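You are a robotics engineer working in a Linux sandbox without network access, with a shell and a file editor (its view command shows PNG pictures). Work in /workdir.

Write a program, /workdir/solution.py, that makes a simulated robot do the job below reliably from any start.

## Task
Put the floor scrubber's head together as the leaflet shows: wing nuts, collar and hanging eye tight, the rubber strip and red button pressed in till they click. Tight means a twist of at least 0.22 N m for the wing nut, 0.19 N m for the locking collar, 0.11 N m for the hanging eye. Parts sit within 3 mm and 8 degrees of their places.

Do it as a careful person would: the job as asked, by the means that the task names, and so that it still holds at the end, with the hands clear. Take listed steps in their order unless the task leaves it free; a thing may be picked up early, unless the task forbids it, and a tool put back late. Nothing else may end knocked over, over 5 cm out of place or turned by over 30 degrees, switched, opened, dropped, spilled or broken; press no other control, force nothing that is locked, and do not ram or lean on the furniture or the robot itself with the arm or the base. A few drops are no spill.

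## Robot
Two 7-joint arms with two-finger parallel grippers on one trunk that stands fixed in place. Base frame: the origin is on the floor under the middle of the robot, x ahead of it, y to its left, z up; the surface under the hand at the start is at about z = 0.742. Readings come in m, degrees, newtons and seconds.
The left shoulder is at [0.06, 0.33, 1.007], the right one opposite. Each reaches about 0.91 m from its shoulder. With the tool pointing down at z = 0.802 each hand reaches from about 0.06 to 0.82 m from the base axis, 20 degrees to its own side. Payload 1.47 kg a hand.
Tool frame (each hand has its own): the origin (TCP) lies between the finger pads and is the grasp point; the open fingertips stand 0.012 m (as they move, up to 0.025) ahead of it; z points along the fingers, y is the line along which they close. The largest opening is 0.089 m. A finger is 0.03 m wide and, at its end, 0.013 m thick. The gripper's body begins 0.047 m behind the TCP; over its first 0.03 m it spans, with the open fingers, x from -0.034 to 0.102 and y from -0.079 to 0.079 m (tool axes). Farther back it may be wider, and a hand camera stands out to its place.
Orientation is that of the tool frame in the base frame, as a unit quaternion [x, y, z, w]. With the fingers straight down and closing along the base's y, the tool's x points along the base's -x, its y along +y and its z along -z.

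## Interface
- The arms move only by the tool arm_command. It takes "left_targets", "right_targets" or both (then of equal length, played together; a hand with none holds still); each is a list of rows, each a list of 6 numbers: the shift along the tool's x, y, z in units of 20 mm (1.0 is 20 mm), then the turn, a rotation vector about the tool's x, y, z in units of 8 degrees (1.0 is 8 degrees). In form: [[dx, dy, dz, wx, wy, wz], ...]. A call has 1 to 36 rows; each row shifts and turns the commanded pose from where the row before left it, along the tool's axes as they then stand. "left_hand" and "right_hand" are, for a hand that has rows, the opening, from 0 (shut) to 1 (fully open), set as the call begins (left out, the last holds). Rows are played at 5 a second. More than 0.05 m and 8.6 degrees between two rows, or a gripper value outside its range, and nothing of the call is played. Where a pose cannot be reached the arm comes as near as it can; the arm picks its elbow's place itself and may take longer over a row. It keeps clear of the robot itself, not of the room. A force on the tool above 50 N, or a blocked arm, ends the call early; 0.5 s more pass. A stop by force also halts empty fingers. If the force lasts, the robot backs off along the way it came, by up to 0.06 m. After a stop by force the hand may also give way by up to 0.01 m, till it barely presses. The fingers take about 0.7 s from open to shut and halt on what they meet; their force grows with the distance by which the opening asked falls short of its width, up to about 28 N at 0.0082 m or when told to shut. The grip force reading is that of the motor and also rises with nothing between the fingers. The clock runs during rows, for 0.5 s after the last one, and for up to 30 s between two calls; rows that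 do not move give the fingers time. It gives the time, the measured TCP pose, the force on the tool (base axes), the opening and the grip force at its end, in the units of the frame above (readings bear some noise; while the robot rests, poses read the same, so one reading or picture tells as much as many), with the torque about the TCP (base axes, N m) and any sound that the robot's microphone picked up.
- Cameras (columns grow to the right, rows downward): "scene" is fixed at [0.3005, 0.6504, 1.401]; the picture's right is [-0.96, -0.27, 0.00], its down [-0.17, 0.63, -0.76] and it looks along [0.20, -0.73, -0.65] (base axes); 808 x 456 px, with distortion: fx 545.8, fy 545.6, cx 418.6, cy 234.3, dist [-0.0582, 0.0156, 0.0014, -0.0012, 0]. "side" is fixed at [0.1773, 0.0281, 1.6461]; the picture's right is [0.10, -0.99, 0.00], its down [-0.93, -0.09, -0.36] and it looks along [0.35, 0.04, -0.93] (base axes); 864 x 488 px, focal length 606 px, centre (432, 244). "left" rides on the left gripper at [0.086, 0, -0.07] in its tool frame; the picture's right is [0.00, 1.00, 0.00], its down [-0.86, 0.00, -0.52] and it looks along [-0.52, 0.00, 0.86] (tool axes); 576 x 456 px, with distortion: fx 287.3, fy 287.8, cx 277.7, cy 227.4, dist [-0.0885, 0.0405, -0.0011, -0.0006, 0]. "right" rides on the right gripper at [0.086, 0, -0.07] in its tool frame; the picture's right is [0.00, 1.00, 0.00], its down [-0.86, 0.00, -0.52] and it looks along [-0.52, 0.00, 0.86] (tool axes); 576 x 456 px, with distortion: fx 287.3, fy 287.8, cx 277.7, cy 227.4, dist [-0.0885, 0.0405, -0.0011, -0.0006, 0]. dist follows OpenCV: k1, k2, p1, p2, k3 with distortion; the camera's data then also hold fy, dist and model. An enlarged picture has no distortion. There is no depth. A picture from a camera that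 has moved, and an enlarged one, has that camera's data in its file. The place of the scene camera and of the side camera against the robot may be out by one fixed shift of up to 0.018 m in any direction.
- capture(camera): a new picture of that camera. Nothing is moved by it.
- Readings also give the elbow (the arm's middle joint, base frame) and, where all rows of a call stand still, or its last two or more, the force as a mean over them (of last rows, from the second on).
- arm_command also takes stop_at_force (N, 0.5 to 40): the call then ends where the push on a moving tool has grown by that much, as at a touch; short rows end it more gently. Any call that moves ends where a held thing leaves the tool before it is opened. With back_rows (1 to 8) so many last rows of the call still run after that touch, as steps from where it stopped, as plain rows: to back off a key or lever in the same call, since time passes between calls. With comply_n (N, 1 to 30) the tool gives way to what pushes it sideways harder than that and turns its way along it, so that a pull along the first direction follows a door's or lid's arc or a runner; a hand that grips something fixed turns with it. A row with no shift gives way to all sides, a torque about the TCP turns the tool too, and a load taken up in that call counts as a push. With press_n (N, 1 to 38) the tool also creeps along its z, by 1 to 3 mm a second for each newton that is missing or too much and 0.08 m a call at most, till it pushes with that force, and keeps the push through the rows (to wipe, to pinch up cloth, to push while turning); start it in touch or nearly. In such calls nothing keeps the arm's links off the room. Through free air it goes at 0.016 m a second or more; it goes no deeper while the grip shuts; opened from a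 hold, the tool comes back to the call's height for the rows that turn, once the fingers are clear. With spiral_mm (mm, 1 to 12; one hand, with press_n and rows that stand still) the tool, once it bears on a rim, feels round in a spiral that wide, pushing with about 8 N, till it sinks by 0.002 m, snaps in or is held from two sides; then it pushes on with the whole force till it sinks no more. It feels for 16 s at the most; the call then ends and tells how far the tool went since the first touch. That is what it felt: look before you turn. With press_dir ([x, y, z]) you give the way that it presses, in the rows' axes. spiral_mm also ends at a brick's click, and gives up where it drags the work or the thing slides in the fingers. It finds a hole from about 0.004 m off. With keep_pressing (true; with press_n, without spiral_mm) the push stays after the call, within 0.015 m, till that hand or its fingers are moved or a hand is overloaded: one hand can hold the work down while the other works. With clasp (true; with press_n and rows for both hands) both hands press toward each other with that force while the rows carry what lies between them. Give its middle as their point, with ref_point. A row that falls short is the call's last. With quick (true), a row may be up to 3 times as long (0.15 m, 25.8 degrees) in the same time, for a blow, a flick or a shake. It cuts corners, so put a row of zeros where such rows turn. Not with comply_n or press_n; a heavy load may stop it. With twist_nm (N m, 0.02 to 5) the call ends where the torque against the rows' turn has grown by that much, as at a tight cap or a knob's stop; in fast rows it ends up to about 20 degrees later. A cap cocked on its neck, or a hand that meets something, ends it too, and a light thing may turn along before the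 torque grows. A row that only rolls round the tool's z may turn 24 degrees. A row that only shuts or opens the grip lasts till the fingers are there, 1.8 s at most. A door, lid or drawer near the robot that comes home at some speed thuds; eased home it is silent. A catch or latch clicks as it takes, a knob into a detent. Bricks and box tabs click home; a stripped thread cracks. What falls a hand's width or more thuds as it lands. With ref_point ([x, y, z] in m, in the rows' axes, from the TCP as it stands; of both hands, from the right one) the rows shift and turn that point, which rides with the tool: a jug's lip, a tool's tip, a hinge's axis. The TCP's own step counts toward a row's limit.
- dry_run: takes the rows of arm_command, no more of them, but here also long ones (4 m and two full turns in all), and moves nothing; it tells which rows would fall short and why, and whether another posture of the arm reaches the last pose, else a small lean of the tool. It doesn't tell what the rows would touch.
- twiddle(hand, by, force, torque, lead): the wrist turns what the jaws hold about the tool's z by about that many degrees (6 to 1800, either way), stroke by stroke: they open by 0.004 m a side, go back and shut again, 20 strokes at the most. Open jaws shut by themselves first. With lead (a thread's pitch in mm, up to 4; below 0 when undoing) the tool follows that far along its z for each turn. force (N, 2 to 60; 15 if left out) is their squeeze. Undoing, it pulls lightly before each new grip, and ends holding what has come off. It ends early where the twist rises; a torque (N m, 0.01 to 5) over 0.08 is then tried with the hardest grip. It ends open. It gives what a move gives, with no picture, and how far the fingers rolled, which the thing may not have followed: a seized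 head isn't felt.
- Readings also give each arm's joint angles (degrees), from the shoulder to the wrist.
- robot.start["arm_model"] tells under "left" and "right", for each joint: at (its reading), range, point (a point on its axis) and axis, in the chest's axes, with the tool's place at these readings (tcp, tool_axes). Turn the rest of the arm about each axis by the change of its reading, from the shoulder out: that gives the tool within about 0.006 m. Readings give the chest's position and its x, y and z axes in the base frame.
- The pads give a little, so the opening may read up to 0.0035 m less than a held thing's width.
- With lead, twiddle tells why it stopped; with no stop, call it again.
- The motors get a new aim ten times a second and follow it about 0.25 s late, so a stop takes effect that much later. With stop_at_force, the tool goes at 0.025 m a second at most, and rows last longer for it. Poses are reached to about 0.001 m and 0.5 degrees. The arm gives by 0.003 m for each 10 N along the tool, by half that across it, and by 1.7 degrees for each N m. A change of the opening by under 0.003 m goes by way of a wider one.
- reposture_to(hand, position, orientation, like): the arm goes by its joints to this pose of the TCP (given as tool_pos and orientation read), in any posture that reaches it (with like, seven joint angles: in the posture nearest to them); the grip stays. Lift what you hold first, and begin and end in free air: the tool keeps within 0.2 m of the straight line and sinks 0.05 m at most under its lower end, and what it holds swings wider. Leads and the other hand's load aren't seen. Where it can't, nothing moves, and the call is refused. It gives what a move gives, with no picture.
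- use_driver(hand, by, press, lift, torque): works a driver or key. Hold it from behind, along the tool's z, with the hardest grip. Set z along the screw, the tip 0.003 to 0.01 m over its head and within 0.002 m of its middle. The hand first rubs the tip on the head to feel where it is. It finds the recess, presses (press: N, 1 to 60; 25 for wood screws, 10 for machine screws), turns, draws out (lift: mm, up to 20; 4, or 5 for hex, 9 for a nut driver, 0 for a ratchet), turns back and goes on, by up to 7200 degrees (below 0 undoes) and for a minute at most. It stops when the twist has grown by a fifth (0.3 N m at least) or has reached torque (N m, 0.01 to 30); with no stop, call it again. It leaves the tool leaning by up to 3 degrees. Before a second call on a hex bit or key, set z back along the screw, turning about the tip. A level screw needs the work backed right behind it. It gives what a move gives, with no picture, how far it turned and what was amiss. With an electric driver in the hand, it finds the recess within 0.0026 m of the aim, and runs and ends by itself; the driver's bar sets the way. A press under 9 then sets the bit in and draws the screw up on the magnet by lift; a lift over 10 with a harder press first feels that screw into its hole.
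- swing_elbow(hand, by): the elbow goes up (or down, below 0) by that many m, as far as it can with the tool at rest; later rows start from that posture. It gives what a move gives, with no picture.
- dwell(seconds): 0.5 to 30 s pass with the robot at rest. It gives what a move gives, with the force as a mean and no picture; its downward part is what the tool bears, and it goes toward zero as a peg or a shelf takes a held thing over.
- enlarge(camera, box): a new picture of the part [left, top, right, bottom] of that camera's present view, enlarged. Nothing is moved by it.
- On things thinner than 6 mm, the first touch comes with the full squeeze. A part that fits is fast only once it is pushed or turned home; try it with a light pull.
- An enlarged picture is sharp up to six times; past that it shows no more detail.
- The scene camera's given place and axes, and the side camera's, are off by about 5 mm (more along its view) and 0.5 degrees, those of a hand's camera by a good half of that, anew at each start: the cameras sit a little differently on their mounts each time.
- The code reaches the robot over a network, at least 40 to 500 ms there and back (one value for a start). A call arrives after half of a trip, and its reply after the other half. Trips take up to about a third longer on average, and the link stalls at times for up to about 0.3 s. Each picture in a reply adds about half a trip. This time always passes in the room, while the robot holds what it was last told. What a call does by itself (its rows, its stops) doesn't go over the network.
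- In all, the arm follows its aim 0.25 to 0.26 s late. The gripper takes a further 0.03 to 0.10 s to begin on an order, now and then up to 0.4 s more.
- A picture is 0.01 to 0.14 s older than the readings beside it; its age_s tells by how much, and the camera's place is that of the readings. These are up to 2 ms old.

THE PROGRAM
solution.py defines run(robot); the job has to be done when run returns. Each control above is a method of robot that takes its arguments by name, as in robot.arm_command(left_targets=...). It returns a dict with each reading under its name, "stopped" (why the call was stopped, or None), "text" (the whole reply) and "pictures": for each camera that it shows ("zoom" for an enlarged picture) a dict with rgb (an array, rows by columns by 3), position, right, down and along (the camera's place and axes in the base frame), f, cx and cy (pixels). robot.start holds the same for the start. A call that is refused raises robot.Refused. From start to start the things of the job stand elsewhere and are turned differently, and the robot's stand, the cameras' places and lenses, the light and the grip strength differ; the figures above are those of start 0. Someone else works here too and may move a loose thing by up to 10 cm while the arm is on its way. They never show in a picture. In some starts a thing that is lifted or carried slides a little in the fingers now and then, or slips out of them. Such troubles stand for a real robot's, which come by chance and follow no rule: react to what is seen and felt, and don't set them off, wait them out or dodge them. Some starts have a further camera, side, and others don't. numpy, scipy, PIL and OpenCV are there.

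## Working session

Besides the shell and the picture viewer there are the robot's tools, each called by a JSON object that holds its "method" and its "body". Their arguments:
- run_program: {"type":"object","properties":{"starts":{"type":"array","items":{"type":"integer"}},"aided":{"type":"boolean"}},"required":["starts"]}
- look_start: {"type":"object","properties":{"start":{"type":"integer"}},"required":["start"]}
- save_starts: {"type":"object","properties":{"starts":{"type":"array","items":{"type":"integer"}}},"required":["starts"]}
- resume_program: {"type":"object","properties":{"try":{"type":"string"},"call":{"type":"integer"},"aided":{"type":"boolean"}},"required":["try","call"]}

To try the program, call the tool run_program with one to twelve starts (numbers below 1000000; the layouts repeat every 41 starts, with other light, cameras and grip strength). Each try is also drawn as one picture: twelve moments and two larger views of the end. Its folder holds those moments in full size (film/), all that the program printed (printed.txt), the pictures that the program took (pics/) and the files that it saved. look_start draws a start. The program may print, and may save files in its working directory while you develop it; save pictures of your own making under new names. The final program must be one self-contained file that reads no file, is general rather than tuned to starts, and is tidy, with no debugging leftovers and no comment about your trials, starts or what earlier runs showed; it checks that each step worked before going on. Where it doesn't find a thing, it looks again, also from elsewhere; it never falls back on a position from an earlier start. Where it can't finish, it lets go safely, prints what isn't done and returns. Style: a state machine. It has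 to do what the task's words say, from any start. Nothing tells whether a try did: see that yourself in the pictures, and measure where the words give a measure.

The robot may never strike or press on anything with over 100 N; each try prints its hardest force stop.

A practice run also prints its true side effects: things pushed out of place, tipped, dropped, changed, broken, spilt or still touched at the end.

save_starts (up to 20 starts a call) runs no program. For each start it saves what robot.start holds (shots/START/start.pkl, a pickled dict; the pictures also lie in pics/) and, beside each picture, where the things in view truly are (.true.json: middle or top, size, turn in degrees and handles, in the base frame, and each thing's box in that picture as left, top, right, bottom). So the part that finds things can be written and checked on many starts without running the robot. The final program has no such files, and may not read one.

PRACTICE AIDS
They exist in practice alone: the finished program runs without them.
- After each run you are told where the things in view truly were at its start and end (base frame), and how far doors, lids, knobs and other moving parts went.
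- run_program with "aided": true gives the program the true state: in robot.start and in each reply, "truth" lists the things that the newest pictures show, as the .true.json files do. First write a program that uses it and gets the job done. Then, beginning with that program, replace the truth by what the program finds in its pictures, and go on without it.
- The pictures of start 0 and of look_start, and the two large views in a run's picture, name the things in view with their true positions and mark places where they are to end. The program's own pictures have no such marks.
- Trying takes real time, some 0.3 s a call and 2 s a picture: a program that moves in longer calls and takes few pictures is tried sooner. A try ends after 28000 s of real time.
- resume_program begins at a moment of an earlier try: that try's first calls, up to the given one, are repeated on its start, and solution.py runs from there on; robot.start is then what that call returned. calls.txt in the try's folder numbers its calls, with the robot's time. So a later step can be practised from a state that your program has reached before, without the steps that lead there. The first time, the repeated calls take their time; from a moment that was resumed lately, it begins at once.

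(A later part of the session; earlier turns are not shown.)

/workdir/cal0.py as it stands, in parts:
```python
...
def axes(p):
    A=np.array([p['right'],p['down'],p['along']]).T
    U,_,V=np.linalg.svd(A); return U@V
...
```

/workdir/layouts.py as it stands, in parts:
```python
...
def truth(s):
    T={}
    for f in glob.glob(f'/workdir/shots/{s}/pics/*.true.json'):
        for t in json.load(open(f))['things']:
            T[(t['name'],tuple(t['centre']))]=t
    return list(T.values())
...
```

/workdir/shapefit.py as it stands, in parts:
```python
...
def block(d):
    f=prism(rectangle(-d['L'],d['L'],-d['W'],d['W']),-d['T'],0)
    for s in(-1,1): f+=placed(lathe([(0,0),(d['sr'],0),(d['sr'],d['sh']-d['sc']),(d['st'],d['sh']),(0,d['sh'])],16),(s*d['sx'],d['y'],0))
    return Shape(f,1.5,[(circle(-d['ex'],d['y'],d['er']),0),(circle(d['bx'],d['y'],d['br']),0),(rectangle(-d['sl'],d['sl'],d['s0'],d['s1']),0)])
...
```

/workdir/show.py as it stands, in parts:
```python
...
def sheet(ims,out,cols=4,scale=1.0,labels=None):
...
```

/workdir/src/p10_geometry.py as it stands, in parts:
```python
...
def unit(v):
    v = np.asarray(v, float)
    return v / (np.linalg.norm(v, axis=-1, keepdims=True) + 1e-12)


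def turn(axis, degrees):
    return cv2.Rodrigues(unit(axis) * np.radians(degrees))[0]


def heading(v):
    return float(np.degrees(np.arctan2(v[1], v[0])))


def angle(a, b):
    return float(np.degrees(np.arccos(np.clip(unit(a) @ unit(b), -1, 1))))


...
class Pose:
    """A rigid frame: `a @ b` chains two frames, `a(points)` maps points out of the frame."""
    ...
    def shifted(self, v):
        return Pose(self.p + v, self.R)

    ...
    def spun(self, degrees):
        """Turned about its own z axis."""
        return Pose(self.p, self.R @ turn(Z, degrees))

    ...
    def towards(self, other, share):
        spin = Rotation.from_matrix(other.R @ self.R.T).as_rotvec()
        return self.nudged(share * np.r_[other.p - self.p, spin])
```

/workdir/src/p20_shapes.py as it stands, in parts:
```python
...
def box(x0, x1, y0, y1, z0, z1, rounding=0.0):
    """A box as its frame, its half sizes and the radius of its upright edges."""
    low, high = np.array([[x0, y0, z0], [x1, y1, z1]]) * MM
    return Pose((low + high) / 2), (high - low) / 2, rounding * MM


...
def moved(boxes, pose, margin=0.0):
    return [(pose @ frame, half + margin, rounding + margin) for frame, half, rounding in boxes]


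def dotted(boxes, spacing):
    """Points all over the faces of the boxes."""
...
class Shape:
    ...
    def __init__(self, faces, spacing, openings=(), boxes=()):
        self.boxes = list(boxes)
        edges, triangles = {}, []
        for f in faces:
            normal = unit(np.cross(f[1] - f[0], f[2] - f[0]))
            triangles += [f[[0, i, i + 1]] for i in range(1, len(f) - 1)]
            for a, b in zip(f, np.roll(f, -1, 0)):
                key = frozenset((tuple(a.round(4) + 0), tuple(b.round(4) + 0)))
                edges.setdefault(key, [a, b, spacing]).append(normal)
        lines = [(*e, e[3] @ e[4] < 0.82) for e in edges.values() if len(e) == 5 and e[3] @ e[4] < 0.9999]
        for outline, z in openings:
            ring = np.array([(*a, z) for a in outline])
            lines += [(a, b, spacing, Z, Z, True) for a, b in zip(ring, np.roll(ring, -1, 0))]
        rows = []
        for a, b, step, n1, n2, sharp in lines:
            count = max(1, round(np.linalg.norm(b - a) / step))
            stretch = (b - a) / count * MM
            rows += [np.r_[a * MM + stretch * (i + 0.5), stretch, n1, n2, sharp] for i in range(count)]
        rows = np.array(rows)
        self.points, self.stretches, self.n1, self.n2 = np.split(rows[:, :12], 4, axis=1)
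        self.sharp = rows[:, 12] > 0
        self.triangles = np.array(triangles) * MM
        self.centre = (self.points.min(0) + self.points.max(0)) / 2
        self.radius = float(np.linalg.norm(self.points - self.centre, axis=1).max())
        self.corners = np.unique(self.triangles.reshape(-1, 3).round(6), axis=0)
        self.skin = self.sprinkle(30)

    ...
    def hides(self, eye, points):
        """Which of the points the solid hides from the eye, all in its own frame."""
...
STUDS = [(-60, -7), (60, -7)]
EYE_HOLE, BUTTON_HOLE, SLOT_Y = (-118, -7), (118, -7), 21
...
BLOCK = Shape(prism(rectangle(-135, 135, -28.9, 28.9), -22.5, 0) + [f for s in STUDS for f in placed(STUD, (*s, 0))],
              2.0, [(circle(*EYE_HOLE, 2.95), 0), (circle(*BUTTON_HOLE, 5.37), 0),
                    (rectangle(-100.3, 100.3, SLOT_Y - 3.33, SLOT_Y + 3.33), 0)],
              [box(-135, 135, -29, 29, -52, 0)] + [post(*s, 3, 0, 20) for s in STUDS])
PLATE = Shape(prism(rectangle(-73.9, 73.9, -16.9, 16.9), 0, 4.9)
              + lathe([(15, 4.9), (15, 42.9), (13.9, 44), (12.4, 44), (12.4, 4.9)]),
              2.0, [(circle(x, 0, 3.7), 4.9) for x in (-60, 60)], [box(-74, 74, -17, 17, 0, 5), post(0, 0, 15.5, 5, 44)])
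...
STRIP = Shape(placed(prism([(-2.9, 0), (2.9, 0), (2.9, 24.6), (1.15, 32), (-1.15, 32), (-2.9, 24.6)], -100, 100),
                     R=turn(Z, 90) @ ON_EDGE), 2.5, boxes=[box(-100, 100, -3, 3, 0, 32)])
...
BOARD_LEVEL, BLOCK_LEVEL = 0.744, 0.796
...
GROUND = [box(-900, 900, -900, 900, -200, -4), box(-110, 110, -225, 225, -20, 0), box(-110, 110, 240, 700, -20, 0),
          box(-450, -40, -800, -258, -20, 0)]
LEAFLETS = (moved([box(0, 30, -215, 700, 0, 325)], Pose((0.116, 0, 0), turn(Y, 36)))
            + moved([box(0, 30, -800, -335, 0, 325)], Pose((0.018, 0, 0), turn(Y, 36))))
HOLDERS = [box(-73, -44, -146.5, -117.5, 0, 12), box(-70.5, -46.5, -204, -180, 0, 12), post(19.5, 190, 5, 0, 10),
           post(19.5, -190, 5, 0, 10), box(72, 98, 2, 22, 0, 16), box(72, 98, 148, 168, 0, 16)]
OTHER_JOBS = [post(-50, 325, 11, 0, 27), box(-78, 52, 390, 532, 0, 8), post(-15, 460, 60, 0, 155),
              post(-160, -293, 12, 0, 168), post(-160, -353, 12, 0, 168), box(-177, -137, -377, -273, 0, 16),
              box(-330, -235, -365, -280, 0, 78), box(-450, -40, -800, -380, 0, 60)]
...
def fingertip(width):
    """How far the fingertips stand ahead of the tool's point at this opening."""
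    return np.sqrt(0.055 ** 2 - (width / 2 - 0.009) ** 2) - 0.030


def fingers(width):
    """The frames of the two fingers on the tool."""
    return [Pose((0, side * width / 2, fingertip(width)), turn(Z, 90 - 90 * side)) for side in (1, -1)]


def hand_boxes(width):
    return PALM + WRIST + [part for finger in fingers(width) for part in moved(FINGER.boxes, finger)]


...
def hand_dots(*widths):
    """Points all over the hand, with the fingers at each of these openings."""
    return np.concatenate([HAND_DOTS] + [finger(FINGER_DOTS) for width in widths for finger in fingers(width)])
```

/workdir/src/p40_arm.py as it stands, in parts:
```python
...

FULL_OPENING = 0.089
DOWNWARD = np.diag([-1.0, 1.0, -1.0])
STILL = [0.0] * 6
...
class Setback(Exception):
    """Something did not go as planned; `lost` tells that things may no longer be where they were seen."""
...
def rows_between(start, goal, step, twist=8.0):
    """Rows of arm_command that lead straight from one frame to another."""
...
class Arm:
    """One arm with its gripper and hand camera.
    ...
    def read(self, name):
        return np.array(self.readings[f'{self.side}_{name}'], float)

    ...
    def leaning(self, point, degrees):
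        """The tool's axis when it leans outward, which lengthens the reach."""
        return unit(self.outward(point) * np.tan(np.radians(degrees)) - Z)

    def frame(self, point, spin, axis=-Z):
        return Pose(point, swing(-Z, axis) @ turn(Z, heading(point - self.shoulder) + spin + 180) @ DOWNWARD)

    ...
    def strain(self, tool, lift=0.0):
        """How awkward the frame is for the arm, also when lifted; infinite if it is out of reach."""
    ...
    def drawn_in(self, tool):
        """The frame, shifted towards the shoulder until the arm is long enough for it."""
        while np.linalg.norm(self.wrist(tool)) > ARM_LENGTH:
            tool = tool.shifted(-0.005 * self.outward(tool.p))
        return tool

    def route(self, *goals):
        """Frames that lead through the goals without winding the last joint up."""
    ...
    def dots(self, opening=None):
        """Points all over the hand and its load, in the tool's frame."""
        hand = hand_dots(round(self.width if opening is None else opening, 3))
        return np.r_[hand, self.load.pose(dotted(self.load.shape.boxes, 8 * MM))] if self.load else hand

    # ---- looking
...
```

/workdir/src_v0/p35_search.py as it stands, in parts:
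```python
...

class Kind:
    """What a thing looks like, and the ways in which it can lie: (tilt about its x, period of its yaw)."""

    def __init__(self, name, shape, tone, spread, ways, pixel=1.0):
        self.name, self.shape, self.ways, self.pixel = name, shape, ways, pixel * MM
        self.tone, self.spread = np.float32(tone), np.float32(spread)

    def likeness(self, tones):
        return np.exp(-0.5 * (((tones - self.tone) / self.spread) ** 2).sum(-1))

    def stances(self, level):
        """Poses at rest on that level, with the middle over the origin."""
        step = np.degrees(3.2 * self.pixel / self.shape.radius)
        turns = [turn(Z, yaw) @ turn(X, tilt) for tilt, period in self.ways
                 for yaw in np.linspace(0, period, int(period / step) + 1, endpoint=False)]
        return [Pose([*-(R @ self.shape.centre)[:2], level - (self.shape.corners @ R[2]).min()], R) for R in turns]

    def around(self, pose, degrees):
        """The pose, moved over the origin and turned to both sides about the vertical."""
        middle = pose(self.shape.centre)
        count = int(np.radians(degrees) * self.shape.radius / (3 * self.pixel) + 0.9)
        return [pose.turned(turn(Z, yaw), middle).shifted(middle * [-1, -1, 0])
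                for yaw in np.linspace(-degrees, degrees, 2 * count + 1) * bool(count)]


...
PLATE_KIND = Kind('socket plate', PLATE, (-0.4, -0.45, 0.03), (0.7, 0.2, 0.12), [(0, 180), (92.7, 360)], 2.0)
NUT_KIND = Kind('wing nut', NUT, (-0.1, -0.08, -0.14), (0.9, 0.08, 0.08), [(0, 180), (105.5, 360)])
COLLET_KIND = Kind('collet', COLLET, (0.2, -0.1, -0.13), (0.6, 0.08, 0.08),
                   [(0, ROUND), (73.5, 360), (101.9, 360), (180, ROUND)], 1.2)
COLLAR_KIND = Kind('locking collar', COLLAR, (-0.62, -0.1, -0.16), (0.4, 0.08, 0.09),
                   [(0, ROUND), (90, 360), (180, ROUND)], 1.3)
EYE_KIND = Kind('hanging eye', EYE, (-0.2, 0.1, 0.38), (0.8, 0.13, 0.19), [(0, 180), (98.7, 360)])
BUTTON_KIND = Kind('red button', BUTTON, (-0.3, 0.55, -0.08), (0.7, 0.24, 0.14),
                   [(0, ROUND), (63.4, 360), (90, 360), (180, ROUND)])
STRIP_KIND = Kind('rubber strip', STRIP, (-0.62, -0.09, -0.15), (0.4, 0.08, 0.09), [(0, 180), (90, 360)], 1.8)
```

```bash
cd /workdir && cat > src/p50_parts.py <<'EOF'


# ---------------------------------------------------------------- the leaflet's parts (mm)

# A way of pinching a part: the point between the pads, the turn of the line along which they close (0 is the part's y),
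# the width there, how far behind the fingertips the point best lies, and how poor a choice it is.
Pinch = namedtuple('Pinch', 'point yaw width depth cost')
# A thread's pitch, the twist that is aimed at (N m), and how the part is turned: the fingertips' height on it,
# its width there, and the opening with which the fingers can turn back around it.
Thread = namedtuple('Thread', 'pitch twist tips width opening')

ANY_TURN, HALF_TURNS = range(0, 360, 15), (0, 180)


class Grasp:
    """The tool's frame on a part."""

    def __init__(self, pinch, lean, across, depth):
        self.point, self.width = np.array(pinch.point) * MM, pinch.width * MM
        self.opening = self.width + 9 * MM
        R = turn(Z, pinch.yaw) @ turn(Y, lean) @ DOWNWARD
        self.tool = Pose(self.point - R @ [across * MM, 0, fingertip(self.width) - depth * MM], R)
        self.cost = pinch.cost + abs(lean) / (10 if lean > 0 else 7) + (across / 6) ** 2 + 4 * (1 - depth / pinch.depth)


class Part:
    """A part with its place on the block, and how far it has got.

    `heights` are those of its foot over the block's top: where it meets its seat, where it is safely in,
    where it comes to rest, and where it is home. `lying` is its pose while it is loose, and `seated`
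    its pose on the block once it is in.
    """

    def __init__(self, kind, place, heights, pinches, alike=ANY_TURN, seatings=ANY_TURN, base=None, thread=None,
                 pressed_at=()):
        self.kind, self.shape, self.name = kind, kind.shape, kind.name
        self.place, self.base = Pose(np.r_[place, 0] * MM), base
        self.entry, self.enough, self.rest, self.home = np.array(heights) * MM
        self.alike, self.seatings = alike, seatings
        self.thread, self.pressed_at = thread, [np.array(point) * MM for point in pressed_at]
        self.grasps = sorted((Grasp(pinch, lean, across, depth) for pinch in pinches
                              for lean in (0, 8, -8, 16, -16, 24, -24, 33, -33, 42, -42, 50, -50, 57, -57)
                              for across in (0, 5, -5, 9, -9, 12.5, -12.5)
                              for depth in {pinch.depth, min(pinch.depth, 5), 2.5}), key=lambda grasp: grasp.cost)
        self.lying = self.seated = None
        self.fast = self.done = False

    @property
    def seat(self):
        """The frame under its axis on the block's top, in the block's frame."""
        if self.base:
            return Pose(self.base.seated.p * [1, 1, 0], turn(Z, heading(self.base.seated.R[:, 0])))
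        return self.place


def leaflet():
    """The parts in the order of the leaflet."""
    plate = Part(PLATE_KIND, (0, -7), (20.1, 6, 0, 0), [Pinch((0, 0, 32), yaw, 31, 12, 0) for yaw in range(0, 180, 30)],
                 HALF_TURNS, HALF_TURNS)
    nuts = [Part(NUT_KIND, stud, (20.1, 16.5, 12, 5), [Pinch((0, 0, 14), 90, 33.8, 8, 0)], HALF_TURNS,
                 thread=Thread(1.0, 0.36, 5.5, 11.8, 43)) for stud in STUDS]
    collet = Part(COLLET_KIND, (0, -7), (44, 39, 35.5, 32), [Pinch((0, 0, 12), 0, 30.4, 3, 0)], base=plate)
    collar = Part(COLLAR_KIND, (0, -7), (53, 47, 44, 35), [Pinch((0, 0, 11), 0, 39.5, 7, 0)], base=plate,
                  thread=Thread(3.0, 0.3, 6, 39.5, 50))
    eye = Part(EYE_KIND, EYE_HOLE, (0, -3.3, -5, -9),
               [Pinch((0, 0, 23.5), 90, 25.5, 6.5, 0), Pinch((0, 0, 23.5), 0, 4.6, 6.5, 4)], HALF_TURNS,
               thread=Thread(1.5, 0.21, 17, 4.6, 36))
    button = Part(BUTTON_KIND, BUTTON_HOLE, (0, -3.5, -7.3, -8), [Pinch((0, 0, 12.5), 0, 17.8, 3.5, 0)],
                  pressed_at=[(0, 0, 18.1)])
    strip = Part(STRIP_KIND, (0, SLOT_Y), (0, -3, -10, -10),
                 [Pinch((-x, 0, z), yaw, 6, 4.5, abs(x - 36) / 4 + (z - 20.5) / 2 + yaw / 90)
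                  for x in (36, 33, 42) for z in (20.5, 23.5) for yaw in (0, 180)], HALF_TURNS, HALF_TURNS,
                 pressed_at=[(36, 0, 32), (-36, 0, 32)])
    return [plate, *nuts, collet, collar, eye, button, strip]


STRIP_PITCH, STRIP_ROLL = 6, 10


def strip_by_corner(side, along, aside, height, pitch, roll):
    """The strip over its slot, tipped so that one corner leads; that corner's place is given from its own end place."""
    corner = np.array([-100, side * 2.9, 0])
    return (Pose((corner + [along, side * aside, height]) * MM, turn(Y, -pitch) @ turn(X, -side * roll))
            @ Pose(-corner * MM))


# ---------------------------------------------------------------- where things are

class Room:
    """The boxes that a hand has to keep clear of."""

    def __init__(self, boxes):
        self.axes = np.float32(np.hstack([frame.R for frame, _, _ in boxes]))
        self.origins = np.float32(np.concatenate([frame.p @ frame.R for frame, _, _ in boxes]))
        self.rounding = np.float32([rounding for _, _, rounding in boxes])[:, None]
        self.cores = np.float32([half - [rounding, rounding, 0] for _, half, rounding in boxes])[..., None]

    def gaps(self, points):
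        """The distance of the nearest point from each box."""
        q = np.abs(self.axes.T @ np.float32(points).T - self.origins[:, None]).reshape(len(self.cores), 3, -1)
        q = np.maximum(q - self.cores, 0) ** 2
        return np.sqrt((np.maximum(np.sqrt(q[:, 0] + q[:, 1]) - self.rounding, 0) ** 2 + q[:, 2]).min(1))

    def crowding(self, points):
        """A cost for passing close by things; infinite for a touch."""
        gaps = self.gaps(points)
        return np.inf if gaps.min() < 0.4 * MM else float(6 * (np.maximum(1 - gaps / (7 * MM), 0) ** 2).sum())


class World:
    """What has been seen of the board, the block and the parts."""

    def __init__(self, arms):
        self.arms, self.parts = arms, leaflet()
        self.board = self.block = None

    def seat(self, part):
        return self.block @ part.seat

    def assembly(self, without=None):
        """The parts on the block, as (shape, pose) pairs."""
        return [(part.shape, self.block @ part.seated) for part in self.parts if part.seated and part is not without]

    def loose(self, without=None):
        return [(part.shape, part.lying) for part in self.parts if part.lying and part is not without]

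    def solids(self, without=None):
        """All that can hide something."""
        held = [(arm.load.shape, arm.pose @ arm.load.pose) for arm in self.arms if arm.load]
        return [(BLOCK, self.block)] + self.assembly(without) + self.loose(without) + held

    def boxes(self, without=None, block=True):
        boxes = moved(GROUND, self.board) + moved(HOLDERS, self.board, 1 * MM)
        boxes += moved(LEAFLETS + OTHER_JOBS, self.board, 4 * MM)
        for shape, pose in [(BLOCK, self.block)] * block + self.assembly(without):
            boxes += moved(shape.boxes, pose)
        for shape, pose in self.loose(without):
            boxes += moved(shape.boxes, pose, 1.5 * MM)
        return boxes

    def room(self, arm, without=None):
        """The room for one arm, with the other hand in it."""
        other = self.arms[arm is self.arms[0]]
        return Room(self.boxes(without) + moved(hand_boxes(other.width), other.pose, 3 * MM))
EOF
cat > src/p60_plan.py <<'EOF'


# ---------------------------------------------------------------- choosing how to do things

HOVER = 0.035

# `start` is the turn of the part about its axis under which the grasp holds, `goal` where it is taken.
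Carry = namedtuple('Carry', 'cost arm grasp start goal')
# A part's end pose, and the poses through which it passes, lowest first.
Goal = namedtuple('Goal', 'pose passes side')
Screwing = namedtuple('Screwing', 'cost worker holder hold opening axis last_spin')


def lifted(tool, height):
    """The tool raised along its pads, so that the fingers slide off what lies between them."""
    closing = tool.R[:, 1]
    return tool.shifted(height * unit(Z - closing[2] * closing))


def easiest(arm, room, dots, choices):
    """Of (label, frames of the tool) pairs the one with the least strain and crowding, as (cost, label)."""
    strains = [max(arm.strain(tool, HOVER) + 8 * abs(tool.R[2, 1]) for tool in tools) for _, tools in choices]
    best = np.inf, None
    for k in np.argsort(strains):
        label, tools = choices[k]
        if strains[k] >= best[0] - 0.2:
            break
        best = min(best, (strains[k] + max(room.crowding(tool(dots)) for tool in tools), label), key=lambda b: b[0])
    return best


def seat_goals(part):
    """The ways in which the part can go into its seat, in the block's frame."""
    seats = [part.seat.spun(yaw) for yaw in part.seatings]
    deep = Pose((part.enough - 1 * MM) * Z)
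    if part.shape is STRIP:
        return [Goal(seat, [seat @ deep, seat @ strip_by_corner(side, 4, 0, -1, STRIP_PITCH, STRIP_ROLL)], side)
                for seat in seats for side in (1, -1)]
    return [Goal(seat, [seat @ deep], 0) for seat in seats]


def easiest_goal(arm, room, grasp, held, goals, frame):
    """The goal, given in that frame, that the hand reaches best with the part at `held` in it."""
    tool = held.inv
    return easiest(arm, room, hand_dots(grasp.width, grasp.opening),
                   [(goal, [frame @ pose @ tool for pose in goal.passes]) for goal in goals])


def carries(world, part, lying, goals, frame, placings=None):
    """Ways of taking a part from where it lies to one of the goals, easiest first."""
    room, placings, ready = Room(world.boxes(without=part)), {} if placings is None else placings, []
    starts = [(yaw, lying.spun(yaw)) for yaw in part.alike]
    for grasp in part.grasps:
        while ready and ready[0][0] + ready[0][-1].grasp.cost < 2 * grasp.cost + 2:
            yield heapq.heappop(ready)[-1]
        for arm in world.arms:
            if placings.get((arm, grasp), (0,))[0] == np.inf:
                continue
            picking, start = easiest(arm, room, hand_dots(grasp.width, grasp.opening),
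                                     [(yaw, [pose @ grasp.tool]) for yaw, pose in starts])
            if picking == np.inf:
                continue
            if (arm, grasp) not in placings:
                placings[arm, grasp] = easiest_goal(arm, room, grasp, grasp.tool.inv, goals, frame)
            placing, goal = placings[arm, grasp]
            cost = grasp.cost + picking + placing
            if cost < np.inf:
                heapq.heappush(ready, (cost, id(grasp), arm.side, Carry(cost, arm, grasp, start, goal)))
    while ready:
        yield heapq.heappop(ready)[-1]


def stopovers(world, part):
    """Poses on free patches of the board in which the part could be set down, to be picked up in a better way."""
    room = Room(world.boxes(without=part)[len(GROUND):])
    spots = [world.board((x, y, 0)) for x in (-0.075, -0.05, 0.0) for y in np.arange(-0.2, 0.21, 0.02)]
    freedom = [min(room.gaps([spot + 5 * MM * Z]).min() - part.shape.radius, 0.03) - 0.05 * abs(spot[1]) - 0.1 * spot[0]
               for spot in spots]
    chosen = []
    for k in np.argsort(freedom)[::-1]:
        if len(chosen) < 3 and all(np.linalg.norm(spots[k] - spot) > 0.05 for spot in chosen):
            chosen.append(spots[k])
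    tilt = min(angle(part.lying.axis, Z), 90)
    R = turn(X, min((way for way, _ in part.kind.ways), key=lambda way: abs(way - tilt)))
    poses = [resting(part.shape, turn(Z, yaw) @ R, BOARD_LEVEL).shifted(spot * [1, 1, 0])
             for spot in chosen for yaw in (-90, -45, -135, 0, 180)]
    return [pose for pose in poses if room.gaps(pose(dotted(part.shape.boxes, 8 * MM))).min() > 4 * MM]


def detours(world, part):
    """Ways of taking the part to a stopover from which it can reach its seat."""
    goals, placings = seat_goals(part), {}
    for pose in stopovers(world, part):
        if next(carries(world, part, pose, goals, world.block, placings), None):
            ends = [Goal(pose.spun(yaw), [pose.spun(yaw)], 0) for yaw in part.alike]
            yield from itertools.islice(carries(world, part, part.lying, ends, Pose()), 3)


def holds(world, arm):
    """How the arm can steady the block by the end on its own side: (cost, frame on the block, opening), easiest first."""
    end = Pose().spun(0 if arm.sign * world.block.R[1, 0] > 0 else 180)
    room, options = Room(world.boxes(block=False)), []
    for x, z, lean, opening in itertools.product((122, 130, 112), (-2, 5, 11), (50, 57, 40), (0.072, 0.066)):
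        hold = end @ Pose((x * MM, 0, z * MM), turn(Y, lean) @ DOWNWARD)
        tool = world.block @ hold
        cost = arm.strain(tool, HOVER) + abs(x - 122) / 10 + (z + 2) / 5 + abs(lean - 50) / 10 + (opening < 0.07)
        options.append((cost + room.crowding(tool(hand_dots(opening))), hold, opening))
    return sorted((option for option in options if option[0] < np.inf), key=lambda option: option[0])


def turning_frame(arm, part, foot, spin, axis):
    """The tool with its fingertips on the axis of a threaded part whose foot is at that point."""
    return arm.frame(foot + part.thread.tips * MM * Z - fingertip(part.thread.width * MM) * axis, spin, axis)


def screwings(world, part):
    """Ways of turning a part by half turns with one hand while the other steadies the block, easiest first."""
    foot, dots = world.seat(part)(part.home * Z), hand_dots(part.thread.opening * MM)
    spins, options = np.arange(-145, 146, 10), []
    for worker, holder in (world.arms, world.arms[::-1]):
        for holding, hold, opening in holds(world, holder)[:4]:
            if np.linalg.norm(hold.p - part.seat.p) < 0.1:
                continue
            room = Room(world.boxes(without=part) + moved(hand_boxes(0.058), world.block @ hold, 5 * MM))
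            for lean in (0, 3, 6, 9, 12):
                axis = worker.leaning(foot, lean)
                tools = [turning_frame(worker, part, foot, spin, axis) for spin in spins]
                costs = [worker.strain(tool, HOVER) for tool in tools]
                costs = [cost + room.crowding(tool(dots)) if cost < np.inf else cost for cost, tool in zip(costs, tools)]
                strokes = sliding_window_view(costs, 19).max(1)
                options.append(Screwing(holding + strokes.min() + lean / 2, worker, holder, hold, opening, axis,
                                        spins[strokes.argmin()]))
    return sorted((option for option in options if option.cost < np.inf), key=lambda option: option.cost)


def viewpoint(world, arms, points, without=None, seen=(), distance=0.07, spins=range(-135, 136, 15)):
    """The arm and frame from which the points show best, from another side than from the places in `seen`."""
    middle, options = points.mean(0), []
    for arm, spin, lean, further in itertools.product(arms, spins, (0, 15, 30), (0, 0.03, 0.06)):
        R = arm.frame(middle, spin, arm.leaning(middle, lean)).R
        tool = Pose(middle - R @ [0.012, 0, distance + further], R)
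        sight = tool(arm.mount.p) - middle
        cost = (arm.strain(tool) + lean / 15 + further / 0.02 + max(0, angle(sight, Z) - 38) / 6
                + abs(spin - arm.spin(arm.aim)) / 120 + 3 * np.linalg.norm(tool.p - arm.aim.p)
                + sum(max(0, 42 - angle(sight, eye - middle)) / 4 for eye in seen))
        options.append((cost, arm, tool))
    room, solids, best = Room(world.boxes()), world.solids(without), (np.inf, None, None)
    for cost, arm, tool in sorted(options, key=lambda option: option[0]):
        if cost >= best[0]:
            break
        if room.gaps(tool(arm.dots(LOOKING_OPENING))).min() > 15 * MM:
            eye = tool(arm.mount.p)
            hidden = np.any([shape.hides(pose.inv(eye), pose.inv(points)) for shape, pose in solids], axis=0)
            best = min(best, (cost + 12 * hidden.mean(), arm, tool), key=lambda option: option[0])
    if best[0] == np.inf:
        raise Setback('no hand can get a close view', lost=True)
    return best[1:]


def clear_way(world, arm, goal, opening, without=None):
    """Frames that lead up, across and down to the goal, as low as keeps the hand clear of everything."""
    room, dots = world.room(arm, without), np.r_[arm.dots(), arm.dots(opening)]
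    needed = min(15 * MM, *(0.7 * room.gaps(end(dots)).min() for end in (arm.aim, goal)))
    far = np.linalg.norm((goal.p - arm.aim.p)[:2]) > 0.03
    for level in np.arange(0.85 if far else 0.8, 1.15, 0.02):
        ends = [arm.drawn_in(end.shifted(max(level - end.p[2], 0) * Z)) for end in (arm.aim, goal)]
        frames = arm.route(*ends, goal)
        steps = (a.towards(b, share) for a, b in zip((arm.aim, *frames), frames)
                 for share in np.linspace(0, 1, len(rows_between(a, b, 0.015)) + 1)[1:])
        if all(room.gaps(tool(dots)).min() >= needed for tool in steps):
            return frames
    raise Setback(f'the {arm.side} hand has no clear way', lost=True)
EOF
python - <<'EOF'
p='/workdir/src/p35_search.py'; s=open(p).read()
s=s.replace('''class Kind:''','''def resting(shape, R, level):
    """The shape turned by R and at rest on that level, with its middle over the origin."""
    return Pose([*-(R @ shape.centre)[:2], level - (shape.corners @ R[2]).min()], R)


class Kind:''')
s=s.replace('''        """Poses at rest on that level, with the middle over the origin."""
        step = np.degrees(3.2 * self.pixel / self.shape.radius)
        turns = [turn(Z, yaw) @ turn(X, tilt) for tilt, period in self.ways
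                 for yaw in np.linspace(0, period, int(period / step) + 1, endpoint=False)]
        return [Pose([*-(R @ self.shape.centre)[:2], level - (self.shape.corners @ R[2]).min()], R) for R in turns]
''','''        step = np.degrees(3.2 * self.pixel / self.shape.radius)
        return [resting(self.shape, turn(Z, yaw) @ turn(X, tilt), level) for tilt, period in self.ways
                for yaw in np.linspace(0, period, int(period / step) + 1, endpoint=False)]
''')
open(p,'w').write(s)
p='/workdir/src/p40_arm.py'; s=open(p).read()
s=s.replace("FULL_OPENING = 0.089\n","FULL_OPENING, LOOKING_OPENING = 0.089, 0.05\n")
s=s.replace('''        hand = hand_dots(round(self.width if opening is None else opening, 3))
        return np.r_[hand, self.load.pose(dotted(self.load.shape.boxes, 8 * MM))] if self.load else hand
''','''        hand = hand_dots(round(self.width if opening is None or self.load else opening, 3))
        return np.r_[hand, self.load.pose(self.load.shape.dots)] if self.load else hand
''')
open(p,'w').write(s)
p='/workdir/src/p20_shapes.py'; s=open(p).read()
s=s.replace('''        self.boxes = list(boxes)
''','''        self.boxes = list(boxes)
        self.dots = dotted(boxes, 7 * MM) if boxes else None
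''')
open(p,'w').write(s)
p='/workdir/src/p60_plan.py'; s=open(p).read()
s=s.replace("pose(dotted(part.shape.boxes, 8 * MM))","pose(part.shape.dots)")
open(p,'w').write(s)
EOF
cat > tplan.py <<'EOF'
from dev import *
from layouts import truth
KN={'socket plate':PLATE_KIND,'collet':COLLET_KIND,'wing nut':NUT_KIND,'locking collar':COLLAR_KIND,'rubber strip':STRIP_KIND,'colour button':BUTTON_KIND,'hanging eye':EYE_KIND}
def world_of(s,rng):
    st=pickle.load(open(f'shots/{s}/start.pkl','rb')); T=truth(s)
    W=World([Arm(None,x,st) for x in('left','right')])
    S=[t for t in T if t['name']=='rubber strip'][0]; W.board=Pose([S['centre'][0]-.085,S['centre'][1]-.085,.744])
    b=[t for t in T if t['name']=='scrubber block'][0]; W.block=Pose([*b['centre'][:2],.796],turn(Z,b['yaw']))
    T=sorted(T,key=lambda t:W.block.inv(t['centre'])[0])
    for t in T:
        if t['name'] in KN:
            k=KN[t['name']]; p=[p for p in W.parts if p.kind is k and not p.lying][0]
            if t['tilt']>45:
                way=min((w for w,_ in k.ways),key=lambda w:abs(w-t['tilt']))
                p.lying=resting(k.shape,turn(Z,rng.uniform(0,360))@turn(X,way),.744 if t['foot_top_z'][0]>.735 else .744).shifted([*t['centre'][:2],0])
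            else:
                R=turn(Z,t['yaw'])@turn(Y,t['tilt']); p.lying=Pose(np.array(t['centre'])-R@k.shape.centre,R)
                if t['tilt']<3: p.lying.p[2]=t['foot_top_z'][0]
    return W
def gstr(c,part,W):
    g=c.grasp; T=part.lying.spun(c.start)@g.tool; q=g.tool.inv(g.point)
    return f"{c.arm.side[0]}{c.cost:.0f}"+(f"/l{angle(g.tool.axis,-Z)*np.sign(g.tool.R[2,0]):.0f}" if angle(g.tool.axis,-Z)>1 else '')+(f"/u{q[0]*1000:.0f}" if abs(q[0])>1e-4 else '')
if __name__=='__main__':
  rng=np.random.default_rng(int(sys.argv[2]) if len(sys.argv)>2 else 0)
  for s in (map(int,sys.argv[1].split(',')) if len(sys.argv)>1 and sys.argv[1]!='all' else range(30)):
    W=world_of(s,rng); out=[]; t0=time.time()
    for p in W.parts:
        c=next(carries(W,p,p.lying,seat_goals(p),W.block),None); o=p.name.split()[-1][:3]+(':T ' if angle(p.lying.axis,Z)>45 else ':')
        if not c:
            d=next(detours(W,p),None)
            if d:
                o+='via '+gstr(d,p,W)+' '; p.lying=d.goal.pose; c=next(carries(W,p,p.lying,seat_goals(p),W.block),None)
        o+=gstr(c,p,W) if c else 'NONE'
        p.lying=None; p.seated=p.seat.spun(0 if p.shape in(PLATE,STRIP) else rng.uniform(0,180))@Pose(p.home*Z)
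        if p.thread:
            S=screwings(W,p); o+=f"[{S[0].worker.side[0]}{S[0].cost:.0f}"+(f"/l{angle(S[0].axis,-Z):.0f}" if angle(S[0].axis,-Z)>1 else '')+"]" if S else '[NONE]'
        out.append(o)
    print(s,' '.join(out),'%.0fs'%(time.time()-t0),flush=True)
EOF
timeout 550 python tplan.py all
```

```text
0 pla:l0 nut:NONE[l7/l3] nut:l0[r7/l3] col:r3 col:l9/l16/u-9[r5/l6] eye:r2/l8[l1] but:r2 str:l5/u-5 24s
1 pla:l0 nut:l0[l7/l3] nut:r3/l8[r7/l3] col:l2 col:l2[r4] eye:r4/l8[l1] but:r1 str:l6/u-5 3s
2 pla:l0 nut:l0[l7/l3] nut:NONE[r7/l3] col:l2 col:l2[l3] eye:l1[l1] but:l1 str:l6/u-5 11s
3 pla:r0 nut:l0[l6] nut:r2/l8[r6] col:l4/l8 col:r2[r3] eye:r3/l8[l1] but:r1 str:r17/l-16/u5 6s
4 pla:l2 nut:r3/l8[r7/l6] nut:l1[l7/l3] col:r5/l8 col:l4[l5] eye:r1[r1] but:r10/l24/u-9 str:l14/l-16/u5 3s
5 pla:l0 nut:l0[l7/l3] nut:r6[r6] col:l2 col:l3[l5/l6] eye:r1[l1] but:T NONE str:l5/u-5 9s
6 pla:l0 nut:NONE[l7/l3] nut:l8[r6] col:l5/l8 col:l3/u5[l3] eye:l1[l1] but:r1 str:l6 23s
7 pla:l0 nut:l0[l7/l3] nut:NONE[r7/l3] col:l3 col:l5/u5[l3] eye:l0[l1] but:T NONE str:l14/u-5 40s
8 pla:l0 nut:l1/u-5[l8/l3] nut:r2[r7/l6] col:l2 col:l5/u9[l2] eye:T NONE[l1] but:r7/u-9 str:l10/u-5 8s
9 pla:l0 nut:r10/l16/u9[l6] nut:l0[r7/l3] col:l4/u5 col:l2[l5/l6] eye:T l25/l-42/u-13[l1] but:r4 str:l7/u-5 4s
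10 pla:l0 nut:l0[l7/l3] nut:r2[r7/l3] col:r11/l24/u-9 col:l2[l4] eye:l1[l1] but:r1 str:l13/u-5 9s
11 pla:r2 nut:l3/l8[l8/l9] nut:r4[r9/l3] col:r3/l8 col:r4/l8[r6] eye:r6/l16/u-5[l2] but:r3/u5 str:via l27/l33/u-13 l10/l-24 7s
12 pla:l1 nut:l8[l6] nut:r6/l16[r8/l6] col:l2 col:l2[l3] eye:l3[l1] but:l7/l16/u-5 str:l8/u-5 3s
13 pla:l0 nut:l1[l8/l3] nut:l16/l16[r10/l9] col:l3/l8 col:l3[l4] eye:l0[l1] but:r5/u9 str:l10/u-5 3s
14 pla:l0 nut:l2[l7/l3] nut:l2[r6] col:l2 col:l2[l3] eye:l0[l1] but:l5/u-9 str:l11/u-5 5s
15 pla:l0 nut:l0[l7/l3] nut:l8/u12[r7/l3] col:l2 col:l4[l3] eye:r4/l16[l2] but:r1 str:l6/u-5 2s
16 pla:l1 nut:l12[l7/l3] nut:r4/l8[r7/l3] col:l3/l8 col:r4/l8[l4] eye:r4/l16[l1] but:NONE str:l19/l-24/u5 55s
17 pla:l0 nut:l0[l6] nut:r2[r10/l6] col:l2 col:l2[l3] eye:l3/l8/u5[l1] but:r1 str:NONE 23s
18 pla:l0 nut:l2/l8[l7/l3] nut:l2/u5[r7/l3] col:l2 col:l2[l3] eye:l0[l1] but:l1 str:l5/u-5 2s
19 pla:l0 nut:r1[l7/l3] nut:r0[r7/l3] col:r4/u-9 col:r2[r3] eye:r1[l1] but:r1 str:l7/u-5 4s
20 pla:l0 nut:l4/l8/u-5[l6] nut:r7/l16/u-9[r10/l9] col:l3 col:l2[l3] eye:l1[l1] but:r4/l8 str:l11/u-5 2s
21 pla:l0 nut:l0[l7/l3] nut:l9/l24[r10/l9] col:l2 col:r8/l24/u-5[l3] eye:T l24/l-42/u-13[l1] but:l4/l8 str:l9/u-5 3s
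22 pla:l0 nut:l9/l16[l7/l3] nut:r1[r7/l3] col:l2 col:l2[l4] eye:r3/l8[l1] but:r2 str:l8/u-5 3s
23 pla:l0 nut:l0[l7/l3] nut:r0[r7/l3] col:r3 col:r4/l-8[r3] eye:r2/l8[l1] but:r3 str:l8/u-5 3s
24 pla:l0 nut:l3[l7/l3] nut:r0[r7/l3] col:l3 col:r5[r4] eye:l1[l1] but:r4/l8 str:l6/u-5 3s
25 pla:l0 nut:l0[l6] nut:l5/l16[r7/l3] col:l3/l8 col:l2[l3] eye:l0[l1] but:l10/l24/u-13 str:l6/u-5 5s
26 pla:l0 nut:l1[l7/l3] nut:r4/u-5[r7/l3] col:l2 col:l2[l4] eye:l1[l1] but:r1 str:l7/u-5 3s
27 pla:l0 nut:l2/u5[l7/l3] nut:r2[r7/l3] col:r2 col:r3/u5[r3] eye:T NONE[l1] but:r1 str:l7/u-5 6s
28 pla:l0 nut:NONE[l6] nut:l2[r7/l6] col:l2 col:l3[l3] eye:l1[l1] but:l1 str:l8/u-5 11s
29 pla:l0 nut:l10/u-5[l7/l3] nut:T NONE[r7/l3] col:l2 col:l2[l3] eye:l3/l8[l1] but:r3/u-5 str:l9/u-5 6s
```

```bash
cd /workdir && cat > tdiag.py <<'EOF'
from tplan import *
def top(W,part,extra=None,half=0.09,size=300):
    c=part.lying(part.shape.centre); im=np.full((size,size,3),255,np.uint8); k=size/2/half
    def px(P): return np.c_[size/2-(P[:,1]-c[1])*k,size/2-(P[:,0]-c[0])*k].astype(np.int32)
    def boxes(B,col):
        for b in B:
            P=dotted([b],max(b[1].max()/4,.002)); cv2.polylines(im,[cv2.convexHull(px(P))],True,col,1)
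    boxes(W.boxes(without=part),(0,0,0)); boxes(moved(part.shape.boxes,part.lying),(255,0,0))
    if extra is not None: boxes(extra,(0,0,255))
    return im
ims=[];lab=[]
for a in sys.argv[1:]:
    s,i=map(int,a.split(':')); rng=np.random.default_rng(0); W=world_of(s,rng)
    for p in W.parts[:i]: p.lying=None; p.seated=p.seat@Pose(p.home*Z)
    p=W.parts[i]; room=Room(W.boxes(without=p)); best=(-1,None)
    for g in p.grasps[:150]:
        for y in p.alike:
            T=p.lying.spun(y)@g.tool
            if -T.axis[2]>.52:
                gp=room.gaps(T(hand_dots(g.width,g.opening)))
                if gp.min()>best[0]: best=(gp.min(),T,g,gp.argmin())
    print(a,p.name,'best gap',best[0]*1000,best[3] if best[1] else '', 'reach',[round(x.strain(best[1]),1) for x in W.arms] if best[1] else '')
    ims.append(top(W,p,[b for f in fingers(best[2].opening) for b in moved(FINGER.boxes,best[1]@f)] if best[1] else None)); lab.append(a)
sheet(ims,'v/a.png',4,1,lab)
EOF
python tdiag.py 0:1 2:2 6:1 7:2 16:6 17:7 28:1 5:6 7:6 8:5 27:5 29:2
```

```text
0:1 wing nut best gap 0.0 0 reach [np.float64(0.2), inf]
2:2 wing nut best gap 0.0 5 reach [np.float64(0.0), np.float64(0.0)]
6:1 wing nut best gap 0.0 20 reach [np.float64(0.0), np.float64(1.3)]
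7:2 wing nut best gap 0.0 4 reach [np.float64(0.0), np.float64(0.0)]
16:6 red button best gap 0.0 4 reach [np.float64(1.6), np.float64(0.8)]
17:7 rubber strip best gap 0.0 20 reach [np.float64(0.0), inf]
28:1 wing nut best gap 0.0 12 reach [inf, inf]
5:6 red button best gap 0.0 0 reach [inf, inf]
7:6 red button best gap 0.0 0 reach [np.float64(3.1), np.float64(1.4)]
8:5 hanging eye best gap 0.0 0 reach [inf, np.float64(1.7)]
27:5 hanging eye best gap 0.0 0 reach [inf, np.float64(2.5)]
29:2 wing nut best gap 0.0 0 reach [inf, np.float64(2.4)]
```

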